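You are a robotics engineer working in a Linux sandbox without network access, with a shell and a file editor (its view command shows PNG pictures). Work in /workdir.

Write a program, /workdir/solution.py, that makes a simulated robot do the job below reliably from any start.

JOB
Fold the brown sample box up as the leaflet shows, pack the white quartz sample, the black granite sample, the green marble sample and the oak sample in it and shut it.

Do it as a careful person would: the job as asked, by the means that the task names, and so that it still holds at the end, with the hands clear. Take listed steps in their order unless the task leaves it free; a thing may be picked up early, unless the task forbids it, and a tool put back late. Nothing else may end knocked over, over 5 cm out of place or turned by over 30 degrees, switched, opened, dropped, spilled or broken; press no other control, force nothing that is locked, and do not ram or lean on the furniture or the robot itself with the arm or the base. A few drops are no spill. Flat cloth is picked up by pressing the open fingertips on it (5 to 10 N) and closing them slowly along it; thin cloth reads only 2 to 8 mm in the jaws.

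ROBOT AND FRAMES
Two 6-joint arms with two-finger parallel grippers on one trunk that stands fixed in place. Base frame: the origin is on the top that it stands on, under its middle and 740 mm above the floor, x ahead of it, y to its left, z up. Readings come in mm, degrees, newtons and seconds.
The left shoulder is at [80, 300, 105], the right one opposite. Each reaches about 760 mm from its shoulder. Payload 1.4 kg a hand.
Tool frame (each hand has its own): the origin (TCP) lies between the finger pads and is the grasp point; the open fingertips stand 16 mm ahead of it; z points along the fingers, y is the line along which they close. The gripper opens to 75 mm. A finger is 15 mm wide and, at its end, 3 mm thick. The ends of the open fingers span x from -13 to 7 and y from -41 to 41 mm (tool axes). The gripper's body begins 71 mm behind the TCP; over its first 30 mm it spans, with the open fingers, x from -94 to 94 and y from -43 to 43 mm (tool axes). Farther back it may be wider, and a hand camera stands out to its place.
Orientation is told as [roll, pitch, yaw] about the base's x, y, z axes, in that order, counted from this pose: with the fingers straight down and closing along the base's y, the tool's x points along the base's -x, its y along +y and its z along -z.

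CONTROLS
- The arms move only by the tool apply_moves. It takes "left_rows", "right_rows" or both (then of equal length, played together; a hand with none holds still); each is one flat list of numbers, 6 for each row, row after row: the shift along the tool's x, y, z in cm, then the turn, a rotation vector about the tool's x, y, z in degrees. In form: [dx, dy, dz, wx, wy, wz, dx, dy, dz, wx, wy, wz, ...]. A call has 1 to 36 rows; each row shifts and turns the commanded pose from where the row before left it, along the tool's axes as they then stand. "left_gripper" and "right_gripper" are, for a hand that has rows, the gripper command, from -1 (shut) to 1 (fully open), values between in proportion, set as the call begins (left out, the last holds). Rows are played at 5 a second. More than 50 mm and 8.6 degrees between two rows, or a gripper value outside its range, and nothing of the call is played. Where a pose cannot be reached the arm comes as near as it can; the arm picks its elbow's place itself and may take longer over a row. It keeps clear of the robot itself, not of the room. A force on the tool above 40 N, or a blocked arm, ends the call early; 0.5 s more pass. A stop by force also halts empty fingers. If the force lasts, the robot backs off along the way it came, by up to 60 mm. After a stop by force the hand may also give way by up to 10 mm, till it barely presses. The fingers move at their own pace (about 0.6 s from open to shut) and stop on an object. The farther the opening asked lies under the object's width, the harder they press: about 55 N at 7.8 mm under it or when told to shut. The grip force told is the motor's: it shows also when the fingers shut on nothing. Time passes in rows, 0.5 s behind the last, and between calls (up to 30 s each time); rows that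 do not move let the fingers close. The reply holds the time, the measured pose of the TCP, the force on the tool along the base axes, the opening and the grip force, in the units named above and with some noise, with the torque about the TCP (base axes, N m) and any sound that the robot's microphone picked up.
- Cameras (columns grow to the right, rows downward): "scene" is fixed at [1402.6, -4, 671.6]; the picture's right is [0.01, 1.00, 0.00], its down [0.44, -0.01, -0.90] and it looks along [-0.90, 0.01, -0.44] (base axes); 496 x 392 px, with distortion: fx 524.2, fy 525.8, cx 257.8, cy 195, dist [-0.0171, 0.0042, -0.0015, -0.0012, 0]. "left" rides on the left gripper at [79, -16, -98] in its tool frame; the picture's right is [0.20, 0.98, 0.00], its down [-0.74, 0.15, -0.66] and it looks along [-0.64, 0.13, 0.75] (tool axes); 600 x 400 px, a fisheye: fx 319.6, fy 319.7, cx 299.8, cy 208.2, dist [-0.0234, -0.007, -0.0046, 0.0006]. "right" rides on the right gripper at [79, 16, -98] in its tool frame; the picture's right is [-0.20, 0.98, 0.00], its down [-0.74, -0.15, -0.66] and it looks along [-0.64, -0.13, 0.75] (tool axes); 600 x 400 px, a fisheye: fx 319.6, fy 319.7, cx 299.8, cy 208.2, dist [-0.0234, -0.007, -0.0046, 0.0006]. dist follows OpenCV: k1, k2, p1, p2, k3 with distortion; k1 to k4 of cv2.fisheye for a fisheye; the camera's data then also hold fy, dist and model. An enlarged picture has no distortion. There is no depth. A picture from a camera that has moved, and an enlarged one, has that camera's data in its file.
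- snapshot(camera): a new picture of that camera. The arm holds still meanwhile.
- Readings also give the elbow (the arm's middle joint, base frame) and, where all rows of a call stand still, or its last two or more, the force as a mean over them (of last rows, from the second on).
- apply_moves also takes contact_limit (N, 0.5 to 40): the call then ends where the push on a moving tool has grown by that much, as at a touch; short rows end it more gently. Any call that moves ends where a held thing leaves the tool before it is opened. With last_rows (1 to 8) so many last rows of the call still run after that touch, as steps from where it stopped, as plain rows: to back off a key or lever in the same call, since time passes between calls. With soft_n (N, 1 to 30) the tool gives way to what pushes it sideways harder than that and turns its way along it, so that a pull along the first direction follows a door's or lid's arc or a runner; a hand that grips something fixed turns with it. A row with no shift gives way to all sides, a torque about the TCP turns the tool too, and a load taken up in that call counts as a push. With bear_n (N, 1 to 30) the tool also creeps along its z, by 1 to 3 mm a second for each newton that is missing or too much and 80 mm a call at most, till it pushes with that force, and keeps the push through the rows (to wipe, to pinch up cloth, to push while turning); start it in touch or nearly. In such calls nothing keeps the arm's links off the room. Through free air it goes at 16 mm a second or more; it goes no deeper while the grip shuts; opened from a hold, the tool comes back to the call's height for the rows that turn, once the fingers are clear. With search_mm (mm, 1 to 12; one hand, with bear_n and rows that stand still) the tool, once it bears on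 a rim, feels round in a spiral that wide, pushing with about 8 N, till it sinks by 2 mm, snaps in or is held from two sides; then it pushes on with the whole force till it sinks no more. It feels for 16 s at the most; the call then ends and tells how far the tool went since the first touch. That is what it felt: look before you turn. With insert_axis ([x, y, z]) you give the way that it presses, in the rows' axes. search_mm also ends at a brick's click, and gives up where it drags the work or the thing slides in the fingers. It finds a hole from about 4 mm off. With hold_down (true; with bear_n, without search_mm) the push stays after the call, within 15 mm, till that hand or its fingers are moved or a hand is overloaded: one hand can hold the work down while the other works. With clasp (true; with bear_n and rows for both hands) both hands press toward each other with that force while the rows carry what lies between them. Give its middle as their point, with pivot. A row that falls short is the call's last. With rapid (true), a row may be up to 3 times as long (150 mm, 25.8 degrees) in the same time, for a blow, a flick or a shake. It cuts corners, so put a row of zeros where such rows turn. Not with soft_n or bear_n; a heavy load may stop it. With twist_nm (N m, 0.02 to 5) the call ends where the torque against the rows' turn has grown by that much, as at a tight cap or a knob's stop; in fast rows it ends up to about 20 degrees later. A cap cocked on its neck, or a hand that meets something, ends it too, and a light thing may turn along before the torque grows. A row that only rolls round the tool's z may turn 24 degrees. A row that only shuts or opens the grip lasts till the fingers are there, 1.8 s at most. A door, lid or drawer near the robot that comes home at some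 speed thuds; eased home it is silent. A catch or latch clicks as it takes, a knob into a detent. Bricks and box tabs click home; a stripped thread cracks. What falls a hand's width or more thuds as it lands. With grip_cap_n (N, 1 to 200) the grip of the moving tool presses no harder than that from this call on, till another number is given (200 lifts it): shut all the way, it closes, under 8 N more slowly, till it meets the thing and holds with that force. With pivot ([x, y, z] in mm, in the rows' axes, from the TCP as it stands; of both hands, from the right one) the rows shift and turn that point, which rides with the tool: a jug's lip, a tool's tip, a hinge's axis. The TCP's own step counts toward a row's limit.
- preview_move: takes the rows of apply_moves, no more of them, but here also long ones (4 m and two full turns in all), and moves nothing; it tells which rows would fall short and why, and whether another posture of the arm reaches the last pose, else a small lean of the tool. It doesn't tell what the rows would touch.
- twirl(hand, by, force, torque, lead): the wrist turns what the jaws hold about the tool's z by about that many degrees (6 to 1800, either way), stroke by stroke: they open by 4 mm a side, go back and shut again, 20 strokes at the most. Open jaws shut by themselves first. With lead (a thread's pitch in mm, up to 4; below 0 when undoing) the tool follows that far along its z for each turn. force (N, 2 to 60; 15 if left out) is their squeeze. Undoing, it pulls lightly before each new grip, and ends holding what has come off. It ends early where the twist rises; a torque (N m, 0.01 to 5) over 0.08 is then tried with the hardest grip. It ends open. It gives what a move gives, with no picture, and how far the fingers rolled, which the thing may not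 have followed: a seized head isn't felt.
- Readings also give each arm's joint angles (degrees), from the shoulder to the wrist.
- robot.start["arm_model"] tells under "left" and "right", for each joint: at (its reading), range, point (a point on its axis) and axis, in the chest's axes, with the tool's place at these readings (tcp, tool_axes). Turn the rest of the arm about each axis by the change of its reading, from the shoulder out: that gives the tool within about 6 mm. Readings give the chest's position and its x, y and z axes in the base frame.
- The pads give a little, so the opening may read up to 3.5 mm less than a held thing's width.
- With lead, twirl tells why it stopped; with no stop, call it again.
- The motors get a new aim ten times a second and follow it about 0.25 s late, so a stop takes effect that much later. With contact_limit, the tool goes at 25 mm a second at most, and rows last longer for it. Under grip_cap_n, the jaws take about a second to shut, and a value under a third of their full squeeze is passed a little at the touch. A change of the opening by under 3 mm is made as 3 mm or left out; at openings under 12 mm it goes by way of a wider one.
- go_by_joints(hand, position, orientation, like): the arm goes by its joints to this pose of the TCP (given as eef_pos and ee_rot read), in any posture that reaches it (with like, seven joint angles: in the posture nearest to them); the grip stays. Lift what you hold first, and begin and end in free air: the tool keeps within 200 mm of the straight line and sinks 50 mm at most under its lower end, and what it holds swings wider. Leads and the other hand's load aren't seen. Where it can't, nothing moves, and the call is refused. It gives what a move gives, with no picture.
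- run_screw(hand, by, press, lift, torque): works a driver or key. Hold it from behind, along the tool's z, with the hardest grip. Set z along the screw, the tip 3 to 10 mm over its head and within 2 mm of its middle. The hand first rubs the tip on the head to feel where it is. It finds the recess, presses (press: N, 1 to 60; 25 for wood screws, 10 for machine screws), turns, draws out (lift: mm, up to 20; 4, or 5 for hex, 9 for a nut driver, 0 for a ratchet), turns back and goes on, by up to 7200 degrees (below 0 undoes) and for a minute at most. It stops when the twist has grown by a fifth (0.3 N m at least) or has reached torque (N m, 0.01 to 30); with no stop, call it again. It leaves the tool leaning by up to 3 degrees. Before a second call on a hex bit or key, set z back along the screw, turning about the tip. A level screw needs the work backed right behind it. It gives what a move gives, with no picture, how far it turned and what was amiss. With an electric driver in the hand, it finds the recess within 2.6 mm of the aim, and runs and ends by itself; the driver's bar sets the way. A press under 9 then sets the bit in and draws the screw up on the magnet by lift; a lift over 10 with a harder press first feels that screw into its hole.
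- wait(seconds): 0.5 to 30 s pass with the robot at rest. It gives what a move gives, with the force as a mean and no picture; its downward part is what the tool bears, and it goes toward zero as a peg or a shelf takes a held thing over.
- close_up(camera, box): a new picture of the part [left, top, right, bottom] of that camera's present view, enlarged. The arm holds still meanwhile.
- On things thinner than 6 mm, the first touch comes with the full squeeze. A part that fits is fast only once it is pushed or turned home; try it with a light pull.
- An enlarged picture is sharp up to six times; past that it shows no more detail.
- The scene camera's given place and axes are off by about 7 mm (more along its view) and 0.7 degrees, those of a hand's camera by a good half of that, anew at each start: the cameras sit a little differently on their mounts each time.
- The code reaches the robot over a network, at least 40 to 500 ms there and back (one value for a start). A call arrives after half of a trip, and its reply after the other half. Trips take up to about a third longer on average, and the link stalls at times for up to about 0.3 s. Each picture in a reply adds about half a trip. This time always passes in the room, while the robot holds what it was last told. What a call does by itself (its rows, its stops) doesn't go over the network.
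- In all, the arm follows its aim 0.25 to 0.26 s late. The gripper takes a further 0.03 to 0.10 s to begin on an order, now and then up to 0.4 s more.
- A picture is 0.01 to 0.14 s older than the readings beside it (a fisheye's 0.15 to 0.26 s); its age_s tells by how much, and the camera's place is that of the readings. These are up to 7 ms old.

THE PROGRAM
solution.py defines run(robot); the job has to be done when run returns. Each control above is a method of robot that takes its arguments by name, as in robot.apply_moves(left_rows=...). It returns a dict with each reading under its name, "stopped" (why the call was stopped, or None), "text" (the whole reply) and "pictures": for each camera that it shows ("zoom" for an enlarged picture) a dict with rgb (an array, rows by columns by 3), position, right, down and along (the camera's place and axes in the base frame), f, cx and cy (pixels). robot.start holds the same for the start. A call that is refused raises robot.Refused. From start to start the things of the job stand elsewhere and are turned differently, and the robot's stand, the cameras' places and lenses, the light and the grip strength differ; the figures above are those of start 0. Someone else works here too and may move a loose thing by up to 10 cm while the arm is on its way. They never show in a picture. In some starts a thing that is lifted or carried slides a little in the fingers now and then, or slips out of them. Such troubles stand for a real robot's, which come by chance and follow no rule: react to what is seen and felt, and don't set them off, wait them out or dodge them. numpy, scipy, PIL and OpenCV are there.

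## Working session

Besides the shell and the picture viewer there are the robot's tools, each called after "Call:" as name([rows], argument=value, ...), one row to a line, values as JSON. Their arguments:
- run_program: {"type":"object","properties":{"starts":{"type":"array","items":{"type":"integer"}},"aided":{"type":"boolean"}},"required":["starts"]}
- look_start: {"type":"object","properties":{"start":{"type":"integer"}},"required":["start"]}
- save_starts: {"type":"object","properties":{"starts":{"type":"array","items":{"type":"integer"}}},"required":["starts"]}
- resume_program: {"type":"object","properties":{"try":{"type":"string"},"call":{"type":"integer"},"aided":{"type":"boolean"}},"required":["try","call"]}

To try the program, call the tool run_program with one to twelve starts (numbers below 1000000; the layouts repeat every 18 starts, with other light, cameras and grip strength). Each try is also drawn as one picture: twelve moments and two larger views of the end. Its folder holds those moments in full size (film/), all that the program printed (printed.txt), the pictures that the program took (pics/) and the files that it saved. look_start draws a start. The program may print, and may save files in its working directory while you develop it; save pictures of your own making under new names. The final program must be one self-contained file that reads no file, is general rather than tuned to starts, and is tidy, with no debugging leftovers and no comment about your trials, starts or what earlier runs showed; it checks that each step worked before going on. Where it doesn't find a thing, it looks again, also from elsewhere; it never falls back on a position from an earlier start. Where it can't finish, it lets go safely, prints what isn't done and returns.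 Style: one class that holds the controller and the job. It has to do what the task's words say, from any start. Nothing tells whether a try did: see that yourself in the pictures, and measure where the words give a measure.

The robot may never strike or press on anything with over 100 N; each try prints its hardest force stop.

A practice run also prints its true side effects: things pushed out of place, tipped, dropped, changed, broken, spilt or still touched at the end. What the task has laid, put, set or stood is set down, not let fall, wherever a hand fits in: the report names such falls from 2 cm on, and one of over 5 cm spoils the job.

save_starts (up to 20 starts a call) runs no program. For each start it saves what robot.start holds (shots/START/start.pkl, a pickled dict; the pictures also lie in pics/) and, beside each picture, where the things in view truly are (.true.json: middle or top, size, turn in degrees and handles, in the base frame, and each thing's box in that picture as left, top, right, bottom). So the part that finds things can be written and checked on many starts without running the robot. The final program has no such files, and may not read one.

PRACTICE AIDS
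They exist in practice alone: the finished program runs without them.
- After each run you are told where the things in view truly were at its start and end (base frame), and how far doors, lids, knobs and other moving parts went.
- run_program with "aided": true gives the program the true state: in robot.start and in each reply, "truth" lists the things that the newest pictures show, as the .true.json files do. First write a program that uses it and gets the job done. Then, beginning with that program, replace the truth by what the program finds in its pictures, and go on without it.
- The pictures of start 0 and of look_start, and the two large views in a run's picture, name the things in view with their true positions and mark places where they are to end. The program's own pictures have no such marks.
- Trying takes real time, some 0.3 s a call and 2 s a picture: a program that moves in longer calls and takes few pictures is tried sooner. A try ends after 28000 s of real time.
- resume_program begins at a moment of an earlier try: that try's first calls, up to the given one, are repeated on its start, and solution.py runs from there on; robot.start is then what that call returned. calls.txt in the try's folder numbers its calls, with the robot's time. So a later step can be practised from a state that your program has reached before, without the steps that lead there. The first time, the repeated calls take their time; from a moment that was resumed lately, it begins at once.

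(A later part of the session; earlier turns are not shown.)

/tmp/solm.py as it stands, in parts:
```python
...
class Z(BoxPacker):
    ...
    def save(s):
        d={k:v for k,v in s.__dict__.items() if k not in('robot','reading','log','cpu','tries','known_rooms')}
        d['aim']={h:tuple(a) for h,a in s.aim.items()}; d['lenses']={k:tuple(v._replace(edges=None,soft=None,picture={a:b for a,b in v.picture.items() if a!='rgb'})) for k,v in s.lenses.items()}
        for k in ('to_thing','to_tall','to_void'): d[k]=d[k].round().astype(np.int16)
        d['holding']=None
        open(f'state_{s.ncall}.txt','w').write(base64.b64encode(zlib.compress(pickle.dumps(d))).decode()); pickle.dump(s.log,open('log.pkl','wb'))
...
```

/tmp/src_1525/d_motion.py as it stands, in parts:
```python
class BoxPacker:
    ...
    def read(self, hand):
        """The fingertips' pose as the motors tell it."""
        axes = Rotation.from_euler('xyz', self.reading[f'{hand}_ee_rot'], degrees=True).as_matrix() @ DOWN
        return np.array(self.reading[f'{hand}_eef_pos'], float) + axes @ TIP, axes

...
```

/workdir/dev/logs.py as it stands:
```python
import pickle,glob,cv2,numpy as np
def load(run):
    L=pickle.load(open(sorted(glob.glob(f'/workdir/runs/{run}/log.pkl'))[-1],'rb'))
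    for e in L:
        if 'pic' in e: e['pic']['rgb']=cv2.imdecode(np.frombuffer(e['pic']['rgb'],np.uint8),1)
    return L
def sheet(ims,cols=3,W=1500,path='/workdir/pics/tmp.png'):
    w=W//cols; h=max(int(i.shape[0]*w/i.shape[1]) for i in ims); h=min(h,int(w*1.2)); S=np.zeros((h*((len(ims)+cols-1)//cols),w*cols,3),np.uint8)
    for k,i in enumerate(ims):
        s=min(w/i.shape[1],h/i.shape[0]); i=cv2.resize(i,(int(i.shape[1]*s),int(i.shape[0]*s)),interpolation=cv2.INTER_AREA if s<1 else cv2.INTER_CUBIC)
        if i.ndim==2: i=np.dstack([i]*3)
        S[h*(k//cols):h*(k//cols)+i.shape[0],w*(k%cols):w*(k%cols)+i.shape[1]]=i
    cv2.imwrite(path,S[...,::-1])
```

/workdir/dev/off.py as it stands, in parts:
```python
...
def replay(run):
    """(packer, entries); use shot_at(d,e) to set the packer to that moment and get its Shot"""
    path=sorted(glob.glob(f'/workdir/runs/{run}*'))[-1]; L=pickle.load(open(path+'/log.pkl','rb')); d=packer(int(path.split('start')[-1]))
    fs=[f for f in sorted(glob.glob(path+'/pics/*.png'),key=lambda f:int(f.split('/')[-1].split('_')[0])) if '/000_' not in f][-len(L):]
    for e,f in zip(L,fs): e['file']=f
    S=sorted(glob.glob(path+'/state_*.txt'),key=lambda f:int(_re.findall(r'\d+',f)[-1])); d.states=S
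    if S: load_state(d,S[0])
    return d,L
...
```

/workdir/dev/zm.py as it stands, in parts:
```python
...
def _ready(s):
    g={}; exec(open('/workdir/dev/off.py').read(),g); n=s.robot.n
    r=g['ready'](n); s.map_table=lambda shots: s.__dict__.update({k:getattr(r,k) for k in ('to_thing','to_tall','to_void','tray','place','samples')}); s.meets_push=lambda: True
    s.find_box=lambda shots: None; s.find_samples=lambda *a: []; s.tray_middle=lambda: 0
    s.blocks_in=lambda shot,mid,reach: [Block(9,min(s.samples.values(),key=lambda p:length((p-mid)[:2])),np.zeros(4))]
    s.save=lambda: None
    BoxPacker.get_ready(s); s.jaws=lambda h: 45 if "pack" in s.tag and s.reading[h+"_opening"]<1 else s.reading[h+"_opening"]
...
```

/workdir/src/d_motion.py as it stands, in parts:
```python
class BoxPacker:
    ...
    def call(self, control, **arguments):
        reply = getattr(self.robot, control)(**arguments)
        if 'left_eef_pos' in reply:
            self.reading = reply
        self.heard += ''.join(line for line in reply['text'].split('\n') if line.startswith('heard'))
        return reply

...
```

```bash
cd /workdir; sed -n '405,420p' runs/107_start99/calls.txt | cut -c1-200; ls runs/107_start99/pics | grep -E '^(40|41|43|47)' | grep png | tr '\n' ' '; ls runs/107_start99/film; cat dev/off.py | head -70
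```

```text
405 988.7 s snapshot
406 989.5 s close_up
407 995.2 s apply_moves
408 995.5 s snapshot
409 997.4 s apply_moves
410 997.6 s snapshot
411 1000.1 s apply_moves
412 1002.1 s apply_moves
413 1003.6 s apply_moves
414 1006.4 s apply_moves
415 1006.6 s close_up
416 1007.4 s snapshot
417 1008.3 s close_up
418 1013.0 s apply_moves
419 1014.7 s apply_moves
420 1017.5 s apply_moves
401_right.png 402_zoom.png 404_zoom.png 405_right.png 408_left.png 439_right.png 478_right.png 479_zoom.png 00_0s.png
01_43s.png
02_94s.png
03_138s.png
04_208s.png
05_293s.png
06_378s.png
07_533s.png
08_754s.png
09_931s.png
10_1090s.png
11_1221s.png
# offline: load src, truth maps
import sys,glob,pickle,time; sys.path.insert(0,'/workdir/dev')
from util import truth as _truth
exec(compile(''.join(open(f).read() for f in sorted(glob.glob('/workdir/src/[a-x]_*.py'))),'src','exec'))
np.set_printoptions(precision=1,suppress=True,linewidth=200)
class R0:
    class Refused(Exception): pass
def packer(n):
    r=R0(); r.start=pickle.load(open(f'/workdir/shots/{n%18}/start.pkl','rb')); d=BoxPacker(r); d.rehearsal=None; d.angles={k:0. for k in CREASES}; return d
def rect(t,size=None):
    B,o=frame_of([*t['centre'][:2],t['yaw']]); p=(CELLS-o)@B; s=size or t['size']; return (abs(p[...,0])<s[0]/2)&(abs(p[...,1])<s[1]/2)
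def truth_map(d,n,free=False):
    T=_truth(n); b=T['brown sample box']; d.place=np.array([*b['centre'][:2],b['yaw']]); d.T=T
    c=TRAYS.get(n)
    if 'blue sample tray' not in T: T['blue sample tray']=dict(centre=c[:2],yaw=c[2],size=(180,200))
    t=T['blue sample tray']; B,o=frame_of([*t['centre'][:2],t['yaw']])
    d.samples={k:np.array([*(o+B@p)[:2],t['yaw']+y]) for k,p,y in (('white quartz',(-39,48,0),-4),('black granite',(40,-48,0),-4),('green marble',(40,48,0),4),('oak',(-39,-48,0),-3))}
    tall=rect(T['box leaflet']) if n in(5,13) else CELLS[...,0]>9999
    thing=tall|rect(T['blue sample tray']) if not free else CELLS[...,0]>9999
    void=(CELLS@toward(-50)>410) if n not in(5,13) and not free else CELLS[...,0]<-90
    d.to_tall,d.to_thing,d.to_void=distances_to(tall&(not free)),distances_to(thing),distances_to(void)
def plans(d,steps):
    out=[]; a=dict(d.angles)
    for s in steps:
        out.append(d.rehearse(s,a)); a={**a,**{k:v[0] for k,v in s.result.items()}}
    return out,a
TRAYS={3:(492,-5,45),2:(425,118,-127),4:(511,129,-11),6:(354,201,-172),7:(387,206,148),8:(462,63,143)}
from logs import load,sheet
def shots_of(d,L):
    out=[]
    for e in L:
        d.reading=e['reading']; out.append(d.shot_of(e['tag'].split()[-1],e['pic']))
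    return out
def overlay(d,shot,state=None,sc=1):
    im=shot.picture['rgb'].copy(); im[shot.clear==0]=im[shot.clear==0]//2+np.array([0,60,0],np.uint8)
    im=cv2.resize(im,None,fx=sc,fy=sc,interpolation=cv2.INTER_CUBIC)
    l,w=d.sighting(shot,d.state() if state is None else state)
    for (u,v),k in zip(l.points[w>0],l.dark[w>0]): cv2.circle(im,(int(((u+.5)*sc-.5)*8),int(((v+.5)*sc-.5)*8)),6,(255,0,0) if k else (0,0,255),-1,shift=3)
    return im
def cal(d,L,S):
    b=L[0]['things']['box']; tp=np.array([*b['centre'][:2],b['yaw']],float)
    for h in HANDS:
        m=mount_error([s for s in S if s.camera==h],75.2); d.mount[h]=ZERO if m is None else m
    d.place=tp
    for k in [5,8,6,9,0,7,10,3,4]:
        if k<len(S):
            f=d.aligned(S[k])
            if f.match>.2: d.take_in(f)
def mapim(d):
    im=np.full((*d.to_thing.shape,3),200,np.uint8); im[d.to_void<0]=40; im[d.to_thing<0]=(230,160,60); im[d.to_tall<0]=(220,40,40); im[d.tray]=(40,80,220)
    im=cv2.resize(im,None,fx=4,fy=4,interpolation=cv2.INTER_NEAREST)
    def px(p): return (int((p[1]+805)*.4),int((p[0]+305)*.4))
    B,o=frame_of(d.place)
    for p in card_points(d.angles)[1]@B.T+o: cv2.circle(im,px(p),1,(0,0,0),-1)
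    for k,t in d.TT.items():
        if k in('box leaflet','blue sample tray') and 'size' in t:
            B,o=frame_of([*t['centre'][:2],t.get('yaw',0)]); cv2.polylines(im,[np.array([px(o+B@[a*t['size'][0]/2,b*t['size'][1]/2,0]) for a,b in((1,1),(1,-1),(-1,-1),(-1,1))])],True,(0,160,0),2)
    return im[::-1,::-1]
import base64,zlib,re as _re
from util import loadpic
def replay(run):
    """(packer, entries); use shot_at(d,e) to set the packer to that moment and get its Shot"""
    path=sorted(glob.glob(f'/workdir/runs/{run}*'))[-1]; L=pickle.load(open(path+'/log.pkl','rb')); d=packer(int(path.split('start')[-1]))
    fs=[f for f in sorted(glob.glob(path+'/pics/*.png'),key=lambda f:int(f.split('/')[-1].split('_')[0])) if '/000_' not in f][-len(L):]
    for e,f in zip(L,fs): e['file']=f
    S=sorted(glob.glob(path+'/state_*.txt'),key=lambda f:int(_re.findall(r'\d+',f)[-1])); d.states=S
    if S: load_state(d,S[0])
    return d,L
def load_state(d,f):
    d.__dict__.update(pickle.loads(zlib.decompress(base64.b64decode(open(f).read())))); d.aim={h:Aim(*a) for h,a in d.aim.items()}; d.lenses={k:Shot(*v) for k,v in d.lenses.items()}
```

```bash
cd /workdir; sed -n '70,100p' dev/off.py; cat dev/logs.py; cat > /tmp/b1.py <<'EOF'
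exec(open('/workdir/dev/off.py').read())
d,L=replay('107_start99')
E=[e for e in L if 404<=e['n']<=417]
for e in E: print(e['n'],e['camera'],e['things']['box']['centre'],e['things']['box']['yaw'],e['fresh']['box'],e['reading']['left_eef_pos'],e['reading']['right_eef_pos'],e['file'].split('/')[-1])
from PIL import Image
ims=[Image.open(e['file']).convert('RGB').resize((480,330)) for e in E]
W=Image.new('RGB',(480*3,330*((len(ims)+2)//3)))
for i,m in enumerate(ims): W.paste(m,(480*(i%3),330*(i//3)))
W.save('/tmp/v.png')
EOF
OMP_NUM_THREADS=1 python3 /tmp/b1.py
```

```text
    d.__dict__.update(pickle.loads(zlib.decompress(base64.b64decode(open(f).read())))); d.aim={h:Aim(*a) for h,a in d.aim.items()}; d.lenses={k:Shot(*v) for k,v in d.lenses.items()}
    for k in ('to_thing','to_tall','to_void'): setattr(d,k,getattr(d,k).astype(float))
def shot_at(d,e):
    st=e['state']; d.reading=e['reading']; d.offset={c:st[p] for c,p in ERRORS.items()}; d.place=st[PLACE]; d.angles=dict(zip(CREASES,st[ANGLES])); d.doubts=e['doubts'].astype(float)
    d.mount=e['mount']; d.samples=dict(e['samples']); d.packed=list(e['packed']); pic=loadpic(e['file']); pic={k:np.array(v) if isinstance(v,list) else v for k,v in pic.items()}
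    return d.shot_of(e['camera'],pic)
def ready(n):
    """packer with the real maps of layout n"""
    d=packer(n); load_state(d,sorted(glob.glob(f'/workdir/runs/09[78]_start{54+n}/state_*.txt'))[-1]); d.TT=_truth(n)
    d.__dict__.update(pickle.load(open(f'/workdir/dev/map{n}.pkl','rb'))); return d
import pickle,glob,cv2,numpy as np
def load(run):
    L=pickle.load(open(sorted(glob.glob(f'/workdir/runs/{run}/log.pkl'))[-1],'rb'))
    for e in L:
        if 'pic' in e: e['pic']['rgb']=cv2.imdecode(np.frombuffer(e['pic']['rgb'],np.uint8),1)
    return L
def sheet(ims,cols=3,W=1500,path='/workdir/pics/tmp.png'):
    w=W//cols; h=max(int(i.shape[0]*w/i.shape[1]) for i in ims); h=min(h,int(w*1.2)); S=np.zeros((h*((len(ims)+cols-1)//cols),w*cols,3),np.uint8)
    for k,i in enumerate(ims):
        s=min(w/i.shape[1],h/i.shape[0]); i=cv2.resize(i,(int(i.shape[1]*s),int(i.shape[0]*s)),interpolation=cv2.INTER_AREA if s<1 else cv2.INTER_CUBIC)
        if i.ndim==2: i=np.dstack([i]*3)
        S[h*(k//cols):h*(k//cols)+i.shape[0],w*(k%cols):w*(k%cols)+i.shape[1]]=i
    cv2.imwrite(path,S[...,::-1])
405 left [378.0, -147.0, 2.0] 32.0 405 [331.3, -6.1, 133.6] [274.6, -383.8, 249.1] 457_left.png
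406 scene [378.0, -147.0, 2.0] 32.0 406 [331.3, -6.1, 133.6] [274.6, -383.8, 249.1] 458_zoom.png
408 left [378.0, -147.0, 2.0] 32.0 408 [552.9, 101.8, 90.9] [274.6, -383.9, 249.3] 460_left.png
410 left [378.0, -147.0, 2.0] 32.0 410 [553.3, 86.5, 87.4] [274.6, -383.9, 249.3] 462_left.png
415 scene [261.0, -206.0, 2.0] 21.0 415 [338.3, -104.3, 79.8] [274.6, -384.0, 249.5] 467_zoom.png
416 left [261.0, -206.0, 2.0] 21.0 416 [338.3, -104.3, 79.8] [274.6, -384.0, 249.5] 468_left.png
417 scene [261.0, -206.0, 2.0] 21.0 417 [338.3, -104.3, 79.8] [274.6, -384.0, 249.5] 469_zoom.png
```

View /tmp/v.png

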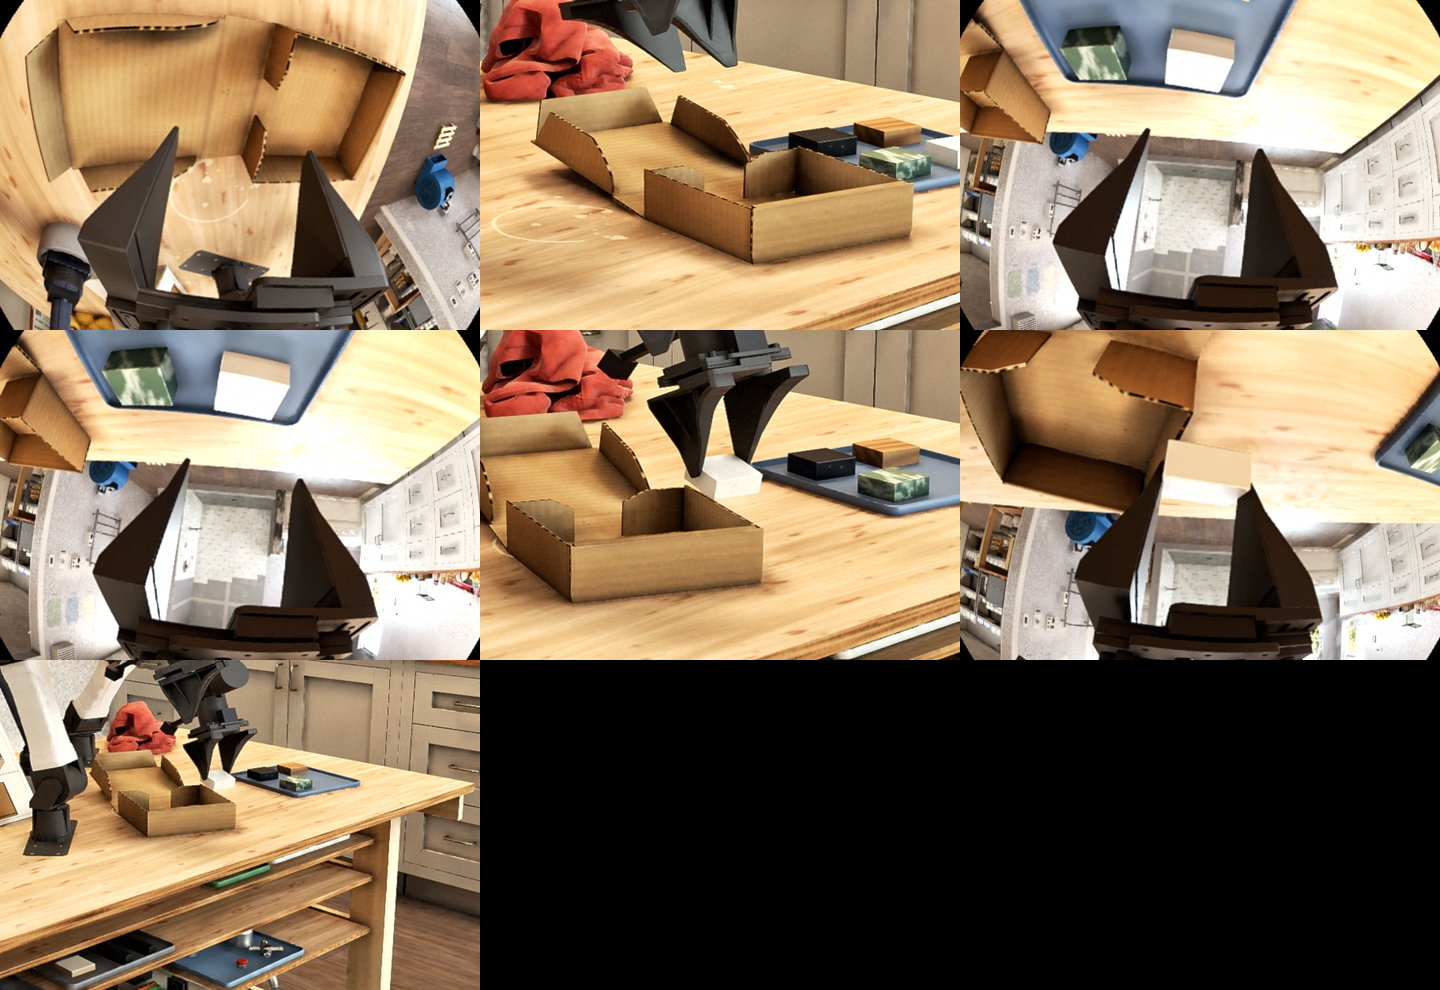

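```bash
cd /workdir; cat > /tmp/b1.py <<'EOF'
exec(open('/workdir/dev/off.py').read())
d,L=replay(sys.argv[1])
E=[e for e in L if any(int(a.split('-')[0])<=e['n']<=int(a.split('-')[-1]) for a in sys.argv[2:])]
ims=[]
for e in E:
    b=e['things'].get('box',{})
    print(e['n'],e['camera'],b.get('centre'),b.get('yaw'),e['reading']['left_eef_pos'],e['reading']['right_eef_pos'],e['file'].split('/')[-1])
    ims.append(cv2.imread(e['file'])[...,::-1])
sheet(ims,cols=3 if len(ims)>4 else 2,W=1400 if len(ims)>4 else 1200,path='/tmp/v.png')
EOF
OMP_NUM_THREADS=1 python3 /tmp/b1.py 107_start99 488-494; python3 - <<'EOF'
import pickle
L=pickle.load(open('/workdir/runs/107_start99/log.pkl','rb'))
import numpy as np
np.set_printoptions(precision=1,suppress=True,linewidth=200)
for e in L:
    if e['n'] in (31,100,200,300,405,410,494): print(e['n'],e['state'][:18],e['mount'])
EOF
```

```text
488 left [165.0, -161.0, 2.0] 13.0 [550.7, 86.7, 89.7] [270.9, -386.6, 249.1] 543_left.png
493 scene [165.0, -161.0, 2.0] 13.0 [142.4, -101.5, 81.5] [270.7, -386.6, 249.0] 548_zoom.png
494 left [165.0, -161.0, 2.0] 13.0 [142.4, -101.5, 81.5] [270.7, -386.6, 249.0] 549_left.png
31 [-2.6 -0.6  0.1 -4.7  1.2  0.2 -1.7  0.6 -0.2  0.9 -0.5 -1.9 -1.6  5.7  0.7  0.5  0.  -0.2] {'left': array([ 4.5, -2.5, -3.3]), 'right': array([ 6.6, -2.1,  2.8])}
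300 [ -2.6   0.5  -0.4  -4.8   0.2   1.6  -1.7   0.5  -0.4   1.2  -0.7  -0.7 -41.   11.6  -5.5   0.6   0.   -1.4] {'left': array([ 4.5, -2.5, -3.3]), 'right': array([ 6.6, -2.1,  2.8])}
405 [ -2.6   0.2  -0.2  -5.4  -0.3   1.8  -1.9   0.6  -0.4   1.5  -1.1  -0.7 -46.2  12.2  -6.5   0.6   0.   -1.6] {'left': array([ 4.5, -2.5, -3.3]), 'right': array([ 6.6, -2.1,  2.8])}
410 [ -2.6   0.1  -0.1  -5.2  -0.2   1.5  -1.9   0.6  -0.3   1.5  -1.1  -0.7 -45.9  12.4  -6.6   0.6   0.   -1.6] {'left': array([ 4.5, -2.5, -3.3]), 'right': array([ 6.6, -2.1,  2.8])}
494 [ -2.5  -0.3   1.2  -6.2   0.8   1.3  -1.5   0.6  -0.4   1.   -0.9  -1.1 -48.2  12.5  -7.6   0.7   0.   -1.7] {'left': array([ 4.5, -2.5, -3.3]), 'right': array([ 6.6, -2.1,  2.8])}
```

View /tmp/v.png

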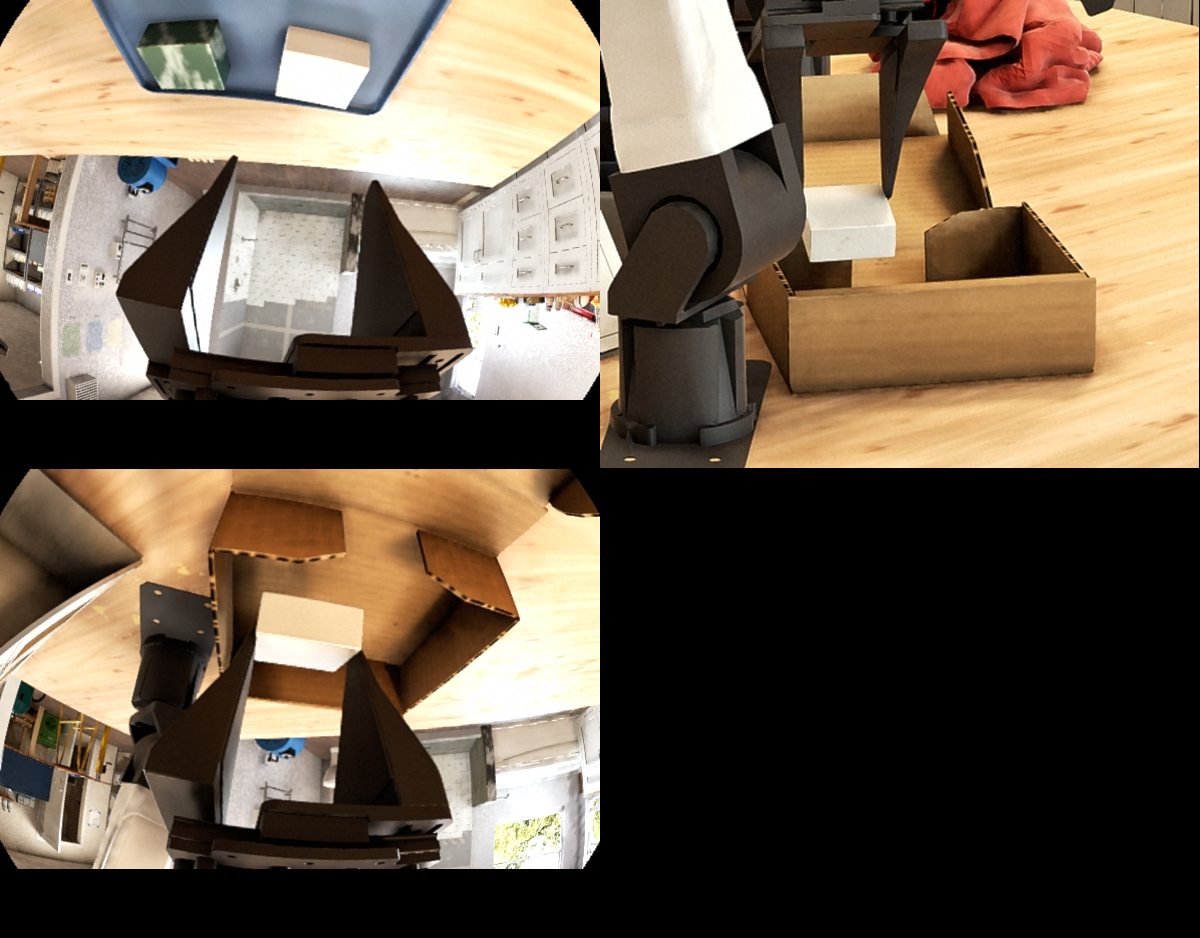

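```bash
cd /workdir; python3 dev/sum.py 107 | grep -A12 start100 | grep -v start104 | head -9 | sed 's/<stop [0-9]* ([a-z]* hand): left> //g' | cut -c1-900; n=$(grep -n 'DO lock' runs/107_start100/log.txt | head -1 | cut -d: -f1); tail -n +$n runs/107_start100/log.txt | grep -v 'held thing left' | head -64 | cut -c1-135
```

```text
107_start100 | 29:L side up r32 LS81 | 52:R side up r15 <['right hand out of reach, approached as far > 
   !! Trying to fold the right side up: a move fell short.
   RS1 | 66:R side up r10 <['right hand out of reach, approached as far > 
   !! Trying to fold the right side up: a move fell short.
   RS1 | 80:mv 360,-140,50r40 | 92:R side up r19 RS83 | 115:L front ear in r36 LFE93 | 131:L back ear in r20 LBE92 | 147:mv 300,-40,-110r10 | 160:R back ear in r35 RBE91 | 176:R front ear in r17 RFE91 | 192:crease wall top l21 WT67 | 217:mv 220,100,-170l31 | 229:front wall up l21 FW48 WT41 LS80 RS83 | 253:lock front wall l21 
   !! Trying to lock the front wall: the tabs have not clicked home.
   FW48 WT89/47 IW23/62 | 307:lock front wall l24 
   !! Trying to lock the front wall: the inner wall does not come down.
   FW49 WT73/30 IW26/67 | 343:lock front wall l23 
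[253 607s] DO lock the front wall  left (-1,) room 21 hold 0,25,2 z-0,-62,-79 up-44,-44
[256 619s] track at 222,104,-169 err -2,-4,0 s0.61/192 r0.50/205
[259 626s] track at 222,105,-169 err -2,-4,0 l0.52/170
[260 628s]    12,-161,112 e0,0,2 F0,0,-3 op52 H-2,-2,-15 | | box -3,-4,-0
[261 629s]    13,-161,79 e1,-0,2 F0,0,-3 op52 H-2,-2,-15 | | box -3,-4,-0
[262 631s]    15,-137,78 e3,-1,1 F-0,0,-1 op52 H-2,-2,-15 | WT=45 | box -3,-4,-0
[263 632s]    15,-111,81 e3,0,1 F-0,1,-1 op52 H-2,-3,-15 | FW=64 WT=50 | box -3,-4,-0
[264 634s]    15,-90,79 e3,-1,1 F-0,1,-1 op52 H-2,-3,-15 | FW=74 WT=59 | box -3,-4,-0
[265 635s]    15,-69,68 e3,-2,0 F-0,1,-2 op52 H-2,-3,-15 | FW=87 WT=66 IW=4 LFE=99 RFE=98 | box -3,-4,-0
[266 636s]    15,-64,56 e3,-3,2 F-0,0,-6 op52 H-2,-2,-15 | FW=89 WT=78 IW=8 LS=86 LFE=104 RS=86 RFE=103 | box -3,-4,-0
[267 637s]    14,-63,45 e2,-3,1 F-0,-0,-7 op52 H-2,-2,-15 | WT=91 LS=92 RS=91 | box -3,-4,-0
[268 638s]    14,-64,42 e2,-0,7 F0,-0,-12 op52 H-2,-2,-15 | IW=14 | box -3,-4,-0
[269 639s]    14,-62,38 e2,2,8 F0,-0,-15 op46 H-2,-2,-15 | WT=85 IW=25 LFE=102 RFE=101 | box -3,-4,-0
[270 640s]    13,-64,26 e1,1,-0 F-0,-1,-7 op38 H-2,-2,-15 | WT=97 IW=38 LFE=92 RFE=92 | box -3,-4,-0
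[271 642s]    13,-66,25 e1,2,3 F-0,-0,-6 op24 H-2,-2,-15 | IW=51 | box -3,-4,-0
[272 643s]    13,-69,25 e1,4,3 F-0,-0,-6 op17 H-2,-2,-15 | WT=88 IW=72 LS=89 RS=89 | box -3,-4,-0
[273 644s]    13,-66,17 e1,1,4 F0,0,-7 op23 H-2,-2,-15 | WT=94 IW=65 LFE=90 RFE=90 | box -3,-4,-0
[274 646s]    13,-67,16 e1,3,8 F0,0,-8 op20 H-2,-2,-15 | WT=86 IW=76 | box -3,-4,-0
[275 648s]    13,-70,16 e1,3,8 F0,1,-9 op14 H-2,-2,-15 | WT=71 IW=101 | box -4,-4,-0
[276 649s]    13,-70,19 e1,1,-1 F-0,-0,1 op16 H-2,-2,-15 | WT=76 IW=93 | box -4,-4,-0
[277 651s]    12,-71,19 e0,2,-1 F-0,-1,2 op15 H-2,-2,-15 | WT=73 IW=97 | box -4,-4,-0
[278 654s]    13,-70,17 e1,3,7 F0,0,-7 op15 H-2,-2,-15 | | box -4,-4,-0
[279 655s]    13,-70,17 e1,1,9 F0,1,-9 op15 H-2,-2,-15 | | box -4,-4,1
[280 656s]    13,-71,19 e1,0,-1 F-0,-0,2 op15 H-2,-2,-15 | | box -4,-4,1
[281 658s]    13,-72,19 e1,2,-1 F-0,-0,1 op13 H-2,-2,-15 | WT=71 IW=102 | box -4,-4,1
[282 660s]    12,-71,14 e0,2,4 F0,0,-4 op13 H-2,-2,-15 | | box -4,-4,1
[283 662s]    12,-70,12 e0,1,4 F0,0,-4 op16 H-2,-2,-15 | WT=73 IW=97 | box -4,-4,-0
[284 662s]    13,-71,16 e1,0,-4 F-1,-1,4 op16 H-2,-2,-15 | | box -4,-4,-0
[285 664s]    12,-72,17 e0,1,-3 F-0,-1,3 op13 H-2,-2,-15 | WT=71 IW=102 | box -4,-4,-0
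[286 667s]    12,-71,16 e-0,2,6 F0,0,-6 op13 H-2,-2,-15 | | box -4,-4,-0
[287 668s]    13,-70,13 e1,1,5 F0,0,-5 op16 H-2,-2,-15 | WT=74 IW=96 | box -4,-4,-0
[288 669s]    13,-71,17 e1,0,-3 F-1,-1,4 op16 H-2,-2,-15 | | box -4,-4,-0
[289 671s]    12,-72,17 e0,1,-3 F-0,-0,3 op13 H-2,-2,-15 | WT=70 IW=104 | box -4,-4,-0
[290 673s]    13,-71,14 e1,2,4 F0,0,-4 op13 H-2,-2,-15 | | box -4,-4,-0
[291 674s]    12,-70,12 e0,1,4 F0,0,-4 op16 H-2,-2,-15 | WT=73 IW=98 | box -4,-4,-0
[292 675s]    13,-71,17 e1,0,-3 F-0,-0,3 op16 H-2,-2,-15 | | box -4,-4,-0
[293 677s]    13,-73,18 e1,0,-2 F-0,-0,2 op12 H-2,-2,-15 | WT=70 IW=104 | box -4,-4,-0
[294 680s]    13,-71,16 e1,2,6 F0,0,-6 op12 H-2,-2,-15 | | box -4,-4,-0
[295 681s]    13,-70,13 e1,1,5 F0,0,-5 op16 H-2,-2,-15 | WT=74 IW=97 | box -4,-4,-0
[296 682s]    13,-65,9 e1,1,1 F-0,0,-1 op26 H-2,-2,-15 | IW=87 | box -4,-4,-0
[297 683s]    14,-70,80 e2,-4,-0 F0,1,0 op26 H-2,-2,-15 | FW=52 WT=47 IW=62 LS=81 LFE=88 RS=81 RFE=88 | box -4,-4,-0
[298 684s]    1,-74,81 e1,-3,1 F0,1,-1 op0 H-2,-2,-15 | | box -4,-4,-0
[299 687s]    -1,-70,51 e-1,1,1 F0,-0,-17 op0 H-2,-2,-15 | WT=52 IW=70 LS=90 LFE=93 RS=90 RFE=93 | box -4,-4,-0
[300 689s]    2,-72,96 e2,-1,1 F-0,0,-1 op0 H-2,-2,-15 | WT=47 IW=62 LS=81 RS=81 RFE=90 | box -4,-4,-0
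Trying to lock the front wall: the tabs have not clicked home.
[307 702s] track at 218,103,-168 err -2,-4,-1 s0.55/182 l0.31/219 IW -2/62
[307 702s] measure True 2 s0.57/172 l0.42/176 FW 48 WT 89 IW 23
[307 702s] inspect at 218,103,-168 err -2,-4,-1 s0.57/172 l0.42/176 FW 48/51 WT 89/47 IW 23/62
[307 702s] STEP lock the front wall 1 cpu 129
[307 702s] DO lock the front wall  left (-1,) room 24 hold 0,25,2 z-0,-62,-79 up-44,-44
[310 716s] track at 218,103,-168 err -2,-4,-1 s0.59/176 r0.48/186 WT 89/47 IW 23/62
[313 724s] track at 218,103,-168 err -2,-4,-1 l0.40/138 WT 89/47 IW 23/62
[314 726s]    14,-123,113 e2,1,3 F-0,0,-3 op52 H-1,-2,-14 | RS=78 RBE=86 | box -3,-4,1
[315 727s]    15,-124,57 e3,-0,2 F-0,0,-2 op52 H-1,-2,-14 | | box -3,-4,1
[316 728s]    14,-101,56 e2,-2,2 F-0,0,-2 op52 H-1,-2,-14 | FW=61 RFE=102 | box -3,-4,1
[317 729s]    15,-89,55 e3,-1,3 F-0,1,-3 op52 H-1,-2,-14 | FW=74 IW=59 LS=83 LFE=109 RS=83 RFE=117 | box -3,-4,1
[318 730s]    15,-75,51 e3,0,5 F-0,1,-5 op52 H-1,-2,-14 | FW=86 LS=90 LFE=125 RS=92 RFE=134 | box -3,-4,1
[319 732s]    15,-72,50 e3,-7,13 F1,3,-14 op51 H-1,-2,-14 | FW=89 IW=56 LFE=122 | box -3,-4,1
[320 732s]    15,-73,50 e3,-9,14 F1,2,-19 op51 H-1,-2,-14 | | box -3,-4,1
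[321 733s]    15,-72,50 e3,-9,14 F1,2,-20 op51 H-1,-2,-14 | | box -3,-4,1
[322 734s]    15,-72,50 e3,-9,15 F1,1,-21 op51 H-1,-2,-14 | | box -3,-4,1
[323 735s]    15,-69,49 e3,-6,19 F1,2,-26 op46 H-1,-2,-14 | | box -3,-4,1
[324 737s]    15,-66,46 e3,-0,20 F1,2,-28 op38 H-1,-2,-14 | | box -3,-4,1
[325 738s]    15,-63,49 e3,5,17 F1,1,-20 op27 H-1,-2,-14 | FW=92 WT=29 IW=75 LFE=119 | box -3,-4,1
```

```bash
cd /workdir; cat > /tmp/b2.py <<'EOF'
import glob,re,sys
for r in [x for a in sys.argv[1:] for x in sorted(glob.glob(f'/workdir/runs/{a}*'))]:
    on=False; st={}; out=[]
    for l in open(r+'/log.txt'):
        m=re.match(r'\[(\d+) \d+s\] +(\S+) e(\S+) F(\S+) op(\d+) .*?\|(.*?)\|',l)
        if 'DO lock' in l: on=True; out.append('\n  '+l.split(']')[0][1:].split()[0]+re.search(r'(left|right) \(.*?\)',l)[0]+f" set WT{st.get('WT')} LS{st.get('LS')} RS{st.get('RS')}"); mx=0; pin=False
        elif 'STEP' in l: on=False
        if m:
            st.update(re.findall(r'(\w+)=(-?\d+)',m[6]))
            if on:
                mx=max(mx,int(st['WT'])); y,z=m[2].split(',')[1:]
                if int(m[5])<=15 and int(z)<22 and not pin: pin=True; out.append(f'max{mx}')
                if pin and int(m[5])<=18 and int(z)<30: out.append(f"[y{y} z{z} o{m[5]} F{m[4].split(',')[2]} {st['FW']}/{st['WT']}/{st['IW']}]")
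        elif on and 'heard' in l: out.append('CLICK'*l.count('click'))
    print(r.split('/')[-1],' '.join(o for o in out)[:900])
EOF
python3 /tmp/b2.py 104 106 107
```

```text
104_start1 
  202right (1,) set WT43 LS78 RS81 max92 [y-72 z12 o11 F-4 89/70/108] [y-71 z18 o16 F2 89/70/108] [y-72 z18 o9 F2 89/72/108] [y-72 z17 o9 F-21 89/72/108] [y-70 z5 o16 F1 89/70/108] [y-70 z19 o16 F1 89/70/108] [y-73 z20 o9 F0 89/70/110] CLICKCLICK [y-73 z12 o9 F-16 89/83/98] [y-71 z5 o16 F1 89/83/98]
104_start5 
  215right (1,) set WT39 LS80 RS80 
  251right (1,) set WT94 LS92 RS90 
  286right (1,) set WT93 LS92 RS92 max96 [y-73 z9 o13 F-1 89/80/100] [y-72 z16 o16 F2 89/80/100] CLICKCLICK [y-74 z17 o9 F1 89/80/100] [y-74 z14 o9 F-16 89/80/100] [y-72 z4 o16 F1 89/80/100]
104_start6 
  203right (-1,) set WT43 LS80 RS80 CLICKCLICK max97 [y-73 z10 o12 F-1 89/81/98] [y-70 z17 o16 F1 89/81/98] [y-72 z18 o9 F1 89/81/98] [y-72 z15 o9 F-16 89/81/98] [y-71 z5 o16 F0 89/81/98] [y-72 z17 o16 F1 89/81/98] [y-73 z19 o9 F1 89/81/98] [y-71 z6 o10 F-13 89/85/95] [y-71 z4 o16 F1 89/85/95] [y-70 z16 o16 F2 89/85/95] [y-73 z19 o9 F0 89/85/95] [y-71 z15 o9 F-17 89/85/95] [y-70 z4 o16 F1 89/85/95] [y-72 z17 o16 F1 89/85/95] [y-73 z18 o9 F1 89/85/95] [y-72 z6 o10 F-13 89/89/92] 
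  258right (1,) set WT89 LS89 RS89 
  315right (-1,) set WT89 LS89 RS89 
  343right (-1,) set WT91 LS89 RS89 max91 [y-70 z13 o12 F-0 89/91/90] [y-71 z6 o18 F1 89/91/90] [y-72 z7 o12 F0 89/91/90] [y-71 z16 o16 F2 89/91/90] [y-72 z16 o9 F2 89/91/90] [y-71 z13 o9 F-16 89/91/90] [y-72 z3 o16 F1 89/91/90] [y-72 z16 o16 F2 89/91/90] [y-72 z19 o9 F0 89/91/90] [y-71 z6 o9 F-13 89/93/90] [y-70 z3 o16 F1 89/93/87] [y-71 z
104_start8 
  246left (-1,) set WT41 LS79 RS80 max96 [y-72 z18 o13 F-9 90/70/102] [y-72 z19 o15 F1 90/74/95] [y-72 z19 o14 F1 90/72/99] [y-73 z16 o14 F-20 90/72/99] [y-71 z11 o15 F-5 90/72/99] [y-72 z16 o15 F4 90/72/99] [y-74 z18 o10 F2 90/69/109] [y-75 z3 o10 F-7 90/79/101] [y-72 z5 o16 F1 90/79/101] [y-71 z17 o16 F3 90/79/101] [y-75 z18 o9 F2 90/79/101] CLICKCLICK [y-75 z16 o9 F-21 90/79/101] [y-72 z6 o16 F-0 90/79/101]
106_start75 
  234left (-1,) set WT46 LS81 RS82 max98 [y-70 z17 o15 F-6 89/74/95] [y-71 z18 o17 F1 89/80/87] [y-71 z18 o15 F1 89/76/94] [y-71 z18 o15 F-5 89/76/94] [y-71 z18 o15 F-6 89/76/96] [y-71 z18 o14 F1 89/76/96] [y-71 z18 o14 F1 89/76/96] [y-71 z18 o14 F-5 89/76/96] [y-70 z11 o17 F-2 89/76/92] [y-71 z11 o17 F5 89/76/92] [y-72 z13 o14 F4 89/71/102] [y-72 z10 o14 F-0 89/71/102] [y-70 z10 o15 F-1 89/71/99] [y-71 z11 o15 F5 89/71/99] [y-72 z12 o15 F5 89/71/99] [y-72 z9 o15 F0 89/71/99] [y-71 z9 o15 F-1 89/71/99] [y-71 z11 o15 F6 89/71/99] [y-73 z12 o13 F5 89/71/104] [y-75 z9 o9 F1 89/79/101] [y-73 z8 o16 F-0 89/79/101] CLICKCLICK
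106_start77 
  237left (1,) set WT34 LS80 RS81 max89 [y-69 z21 o15 F-3 90/76/91] [y-68 z10 o18 F-1 90/77/91] [y-72 z8 o12 F-0 90/77/102] [y-73 z15 o16 F2 90/77/102] [y-72 z17 o9 F2 90/77/102] CLICKCLICK [y-72 z16 o9 F-3 90/81/102] [y-72 z8 o16 F-0 90/81/98]
106_start84 
  249left (1,) set WT46 LS83 RS81 max98 [y-71 z10 o11 F-1 89/78/101] [y-72 z19 o16 F1 89/78/101] CLICKCLICK [y-72 z19 o9 F1 89/78/101] [y-71 z12 o16 F-2 89/78/101]
106_start85 
  253right (1,) set WT45 LS81 RS81 max98 [y-71 z18 o14 F-8 89/72/99] [y-70 z18 o17 F2 89/77/91] [y-71 z17 o14 F3 89/71/101] [y-73 z17 o10 F-6 89/69/109] [y-70 z12 o16 F-4 89/74/97] [y-71 z14 o16 F5 89/74/97] [y-72 z14 o14 F5 89/70/103] [y-72 z13 o14 F-3 89/70/103] [y-71 z12 o15 F-4 89/73/99] [y-71 z14 o15 F5 89/73/99] [y-74 z14 o9 F5 89/70/110] [y-73 z12 o9 F-2 89/78/102] [y-71 z9 o16 F-1 89/78/102] [y-71 z18 o16 F2 89/78/102] [y-74 z18 o9 F2 89/78/102] [y-73 z18 o9 F-7 89/78/102] [y-71 z8 o16 F-0 89/78/102] [y-72 z17 o16 F3 89/78/102] [y-74 z17 o9 F2 89/78/102] [y-73 z16 o9 F-6 89/78/102] [y-71 z8 o16 F-0 89/78/100] CLICKCLICK
107_start100 
  253left (-1,) set WT42 LS81 RS83 max97 [y-70 z16 o14 F-9 89/71/101] [y-70 z19 o16 F1 89/76/93] [y-71 z19 o15 F2 89/73/97] [y-70 z17 o15 F-7 89/73/97] [y-70 z17 o15 F-9 89/73/97] [y-71 z19 o15 F2 89/73/97] [y-72 z19 o13 F1 89/71/102] [y-71 z14 o13 F-4 89/71/102] [y-70 z12 o16 F-4 89/73/97] [y-71 z16 o16 F4 89/73/97] [y-72 z17 o13 F3 89/71/102] [y-71 z16 o13 F-6 89/71/102] [y-70 z13 o16 F-5 89/74/96] [y-71 z17 o16 F4 89/74/96] [y-72 z17 o13 F3 89/70/104] [y-71 z14 o13 F-4 89/70/104] [y-70 z12 o16 F-4 89/73/98] [y-71 z17 o16 F3 89/73/98] [y-73 z18 o12 F2 89/70/104] [y-71 z16 o12 F-6 89/70/104] [y-70 z13 o16 F-5 89/74/97] 
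  307left (-1,) set WT47 LS81 RS81 
  343left (-1,) set WT46 LS87 RS85 
  383left (-1,) set WT-3 LS92 RS92
107_start104 
107_start90 
  223right (-1,) set WT47 LS81 RS81 max97 [y-45 z12 o13 F-4 89/71/102] [y-46 z13 o16 F2 89/71/102] [y-46 z14 o13 F2 89/71/102] [y-46 z13 o12 F-3 89/71/102] [y-47 z10 o17 F-3 89/71/102] [y-48 z13 o17 F3 89/71/102] [y-47 z13 o13 F2 89/71/102] [y-46 z11 o13 F-2 89/71/104] [y-48 z8 o16 F-2 89/71/104] [y-48 z11 o16 F3 89/71/104] [y-47 z12 o12 F3 89/71/104] [y-47 z10 o12 F-2 89/71/104] [y-49 z7 o16 F-1 89/71/104] [y-49 z11 o16 F4 89/71/104] [y-48 z12 o12 F3 89/71/104] [y-48 z9 o12 F-1 89/71/104] [y-50 z8 o16 F-2 89/71/104] [y-50 z10 o16 F4 89/71/104] [y-49 z11 o11 F3 89/71/109] [y-49 z10 o11 F-2 89/71/109] [y-53 z8 o16 F-1 89/77/103] [y-62 z19 o0 F-2 89/77/100] 
  301right (-1,) set WT77 LS90 RS90 CLICKCLICK max80 [y-71 z15 o12 F-0 89/80/100] [y-71 z7 o18 F0 89/80/100] [y-73 z8 o12 F-0 89/80/100]
107_start92 
  225left (1,) set WT37 LS81 RS81 max98 [y-72 z21 o11 F-3 91/70/106] [y-72 z7 o18 F0 91/70/106] [y-73 z7 o10 F0 91/70/109] [y-74 z17 o16 F2 91/70/109] [y-73 z18 o9 F1 91/70/109] [y-73 z18 o9 F-7 91/72/109] [y-70 z11 o16 F-3 91/70/109] [y-74 z17 o16 F2 91/70/109] [y-73 z19 o9 F1 91/70/109] [y-73 z18 o9 F-8 91/73/109] [y-72 z7 o16 F0 91/73/106] [y-72 z18 o16 F2 91/73/106] [y-73 z18 o9 F1 91/73/106] [y-73 z18 o9 F-7 91/75/106] [y-70 z10 o16 F-2 91/75/106] [y-73 z18 o16 F2 91/75/106] [y-73 z19 o9 F0 91/75/106] CLICKCLICK [y-73 z9 o9 F1 91/82/98] [y-72 z8 o16 F-0 91/82/98]
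107_start97 
  248left (1,) set WT49 LS82 RS81 max97 [y-71 z20 o14 F-2 90/72/97] [y-70 z12 o18 F-3 88/77/92] [y-73 z12 o10 F-3 88/70/109] [y-73 z18 o16 F2 88/70/109] [y-74 z19 o9 F1 88/70/109] [y-74 z18 o9 F-7 88/70/109] [y-72 z9 o16 F-1 88/70/109] [y-73 z18 o16 F1 88/70/109] [y-74 z19 o9 F1 88/70/109] CLICKCLICK [y-74 z13 o9 F-2 88/81/99] [y-71 z10 o16 F-1 88/81/99]
107_start99 
  243right (1,) set WT43 LS81 RS81 max98 [y-72 z10 o11 F-1 90/70/108] [y-72 z18 o16 F2 90/70/108] [y-73 z18 o9 F2 90/70/110] [y-73 z17 o9 F-7 90/73/108] [y-72 z8 o16 F-0 90/73/105] [y-72 z19 o16 F1 90/73/105] [y-73 z20 o9 F0 90/75/105] CLICKCLICK [y-73 z13 o9 F-3 90/81/99] [y-71 z10 o16 F-2 90/81/99]
```

```bash
cd /workdir; awk -F'[][ ]' '$2>=223 && $2<=252' runs/107_start90/log.txt | grep -v 'held thing left' | cut -c1-135; echo;  awk -F'[][ ]' '$2>=52 && $2<=66' runs/107_start92/log.txt | cut -c1-135; echo; awk -F'[][ ]' '$2>=72 && $2<=80' runs/107_start99/log.txt | cut -c1-135
```

```text
[223 564s] track at 231,-76,140 err -6,-3,-1 s0.65/278 l0.52/266
[223 564s] measure True 2 s0.64/278 l0.50/271 FW 43 WT 49 LS 81 RS 80
[223 564s] inspect at 231,-76,140 err -6,-3,-1 s0.64/278 l0.50/271 FW 43/43 WT 49/46 LS 81/81 RS 80/81
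[223 564s] STEP lock the front wall 1 cpu 108
[223 564s] DO lock the front wall  right (-1,) room 16 hold 0,25,2 z-62,0,-79 up-44,44
[226 571s] track at 231,-76,140 err -6,-3,-1 s0.64/277 l0.47/217
[229 580s] track at 231,-77,140 err -6,-2,-1 r0.50/173
[230 582s]    10,-161,110 e-2,2,-0 F0,-0,-0 op52 H-2,0,-15 | | box -3,-5,1
[231 583s]    11,-162,76 e-1,1,2 F0,-0,-1 op52 H-2,0,-15 | | box -3,-5,1
[232 584s]    10,-139,74 e-2,-2,0 F0,0,-0 op52 H-2,0,-15 | FW=46 | box -3,-5,1
[233 586s]    11,-109,79 e-1,3,-2 F0,1,0 op52 H-2,-0,-15 | FW=64 WT=53 | box -3,-5,1
[234 588s]    11,-87,76 e-1,1,-2 F-0,1,0 op52 H-2,-0,-15 | FW=74 WT=64 | box -3,-5,1
[235 589s]    11,-68,66 e-1,-1,-1 F-0,1,-1 op52 H-2,-0,-15 | FW=86 WT=68 IW=4 LFE=99 RFE=100 | box -3,-5,1
[236 590s]    11,-62,52 e-1,-1,-2 F0,-0,-3 op52 H-2,0,-15 | FW=91 WT=79 IW=8 LS=87 LFE=106 RS=87 RFE=107 | box -3,-5,1
[237 592s]    11,-62,46 e-1,-1,2 F0,-1,-6 op52 H-2,0,-15 | WT=87 LS=90 RS=90 | box -3,-5,1
[238 593s]    11,-62,42 e-1,1,8 F1,-2,-9 op52 H-2,0,-15 | WT=89 IW=12 | box -3,-5,1
[239 594s]    12,-60,41 e-0,4,11 F1,-3,-13 op46 H-2,0,-15 | IW=15 LFE=104 RFE=104 | box -3,-5,1
[240 594s]    12,-57,39 e-0,9,13 F2,-3,-16 op40 H-2,0,-15 | WT=86 IW=19 | box -3,-5,1

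[52 130s] track at 234,-144,136 err 9,2,-0 s0.55/292 r0.38/235
[52 130s] measure True 2 s0.56/292 r0.40/219 LS 81
[52 130s] inspect at 234,-144,136 err 9,2,-0 s0.56/292 r0.40/219 LS 81/81
[52 130s] STEP fold the right side up 1 cpu 26
[52 130s] DO fold the right side up  left (1, -45) room 22 hold -25,-40,2 z62,-0,-79 up-44,44
[55 135s] track at 234,-144,136 err 10,0,-0 s0.55/290 r0.33/176
[58 145s] track at 234,-144,136 err 8,2,0 l0.34/186
[59 147s]    133,-48,66 e-3,-3,1 F0,0,-0 op0 H3,0,-15 | LS=72 | box 5,7,-0
[60 148s]    132,-45,-0 e-4,-0,5 F0,0,-3 op0 H3,0,-15 | | box 5,7,-0
[61 150s]    123,-47,0 e-1,-2,1 F-7,1,-2 op0 H6,0,-15 | | box 5,7,-0
[62 153s]    119,-47,21 e1,-2,-4 F-8,1,3 op0 H7,0,-15 | RS=22 | box 5,7,-0
[63 155s]    58,-37,44 e-45,8,9 F-0,0,0 op0 H6,0,-15 | RS=4 | box 5,7,-0
[64 157s]    22,-40,28 e-25,5,2 F-0,0,-1 op0 H5,0,-15 | | box 5,7,-0
[66 168s]    103,-45,81 e-3,0,1 F0,0,-0 op0 H2,0,-15 | | box 5,7,-0

[72 186s] track at 376,-146,51 err 6,-9,-1 r0.34/185
[73 188s]    -137,46,66 e-1,1,1 F0,-0,-0 op0 H-1,0,-13 | | box 3,10,1
[74 189s]    -137,46,0 e-0,1,5 F0,0,-5 op0 H-1,0,-14 | | box 3,10,1
[75 191s]    -124,46,1 e0,1,0 F7,0,-2 op0 H-5,-0,-14 | | box 4,11,1
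[76 194s]    -117,45,24 e0,0,-2 F8,0,2 op0 H-5,-0,-14 | LS=28 | box 5,10,1
[77 196s]    -110,45,35 e-7,-0,-1 F7,1,-0 op0 H-4,-0,-14 | LS=44 | box 5,10,1
[78 199s]    -111,50,21 e-64,5,-5 F13,3,-7 op0 H-4,-1,-14 | LS=26 | box 9,11,-1
[80 209s]    -109,46,81 e-2,1,0 F0,-0,-0 op0 H-2,-1,-14 | LS=21 | box 10,10,-1
```

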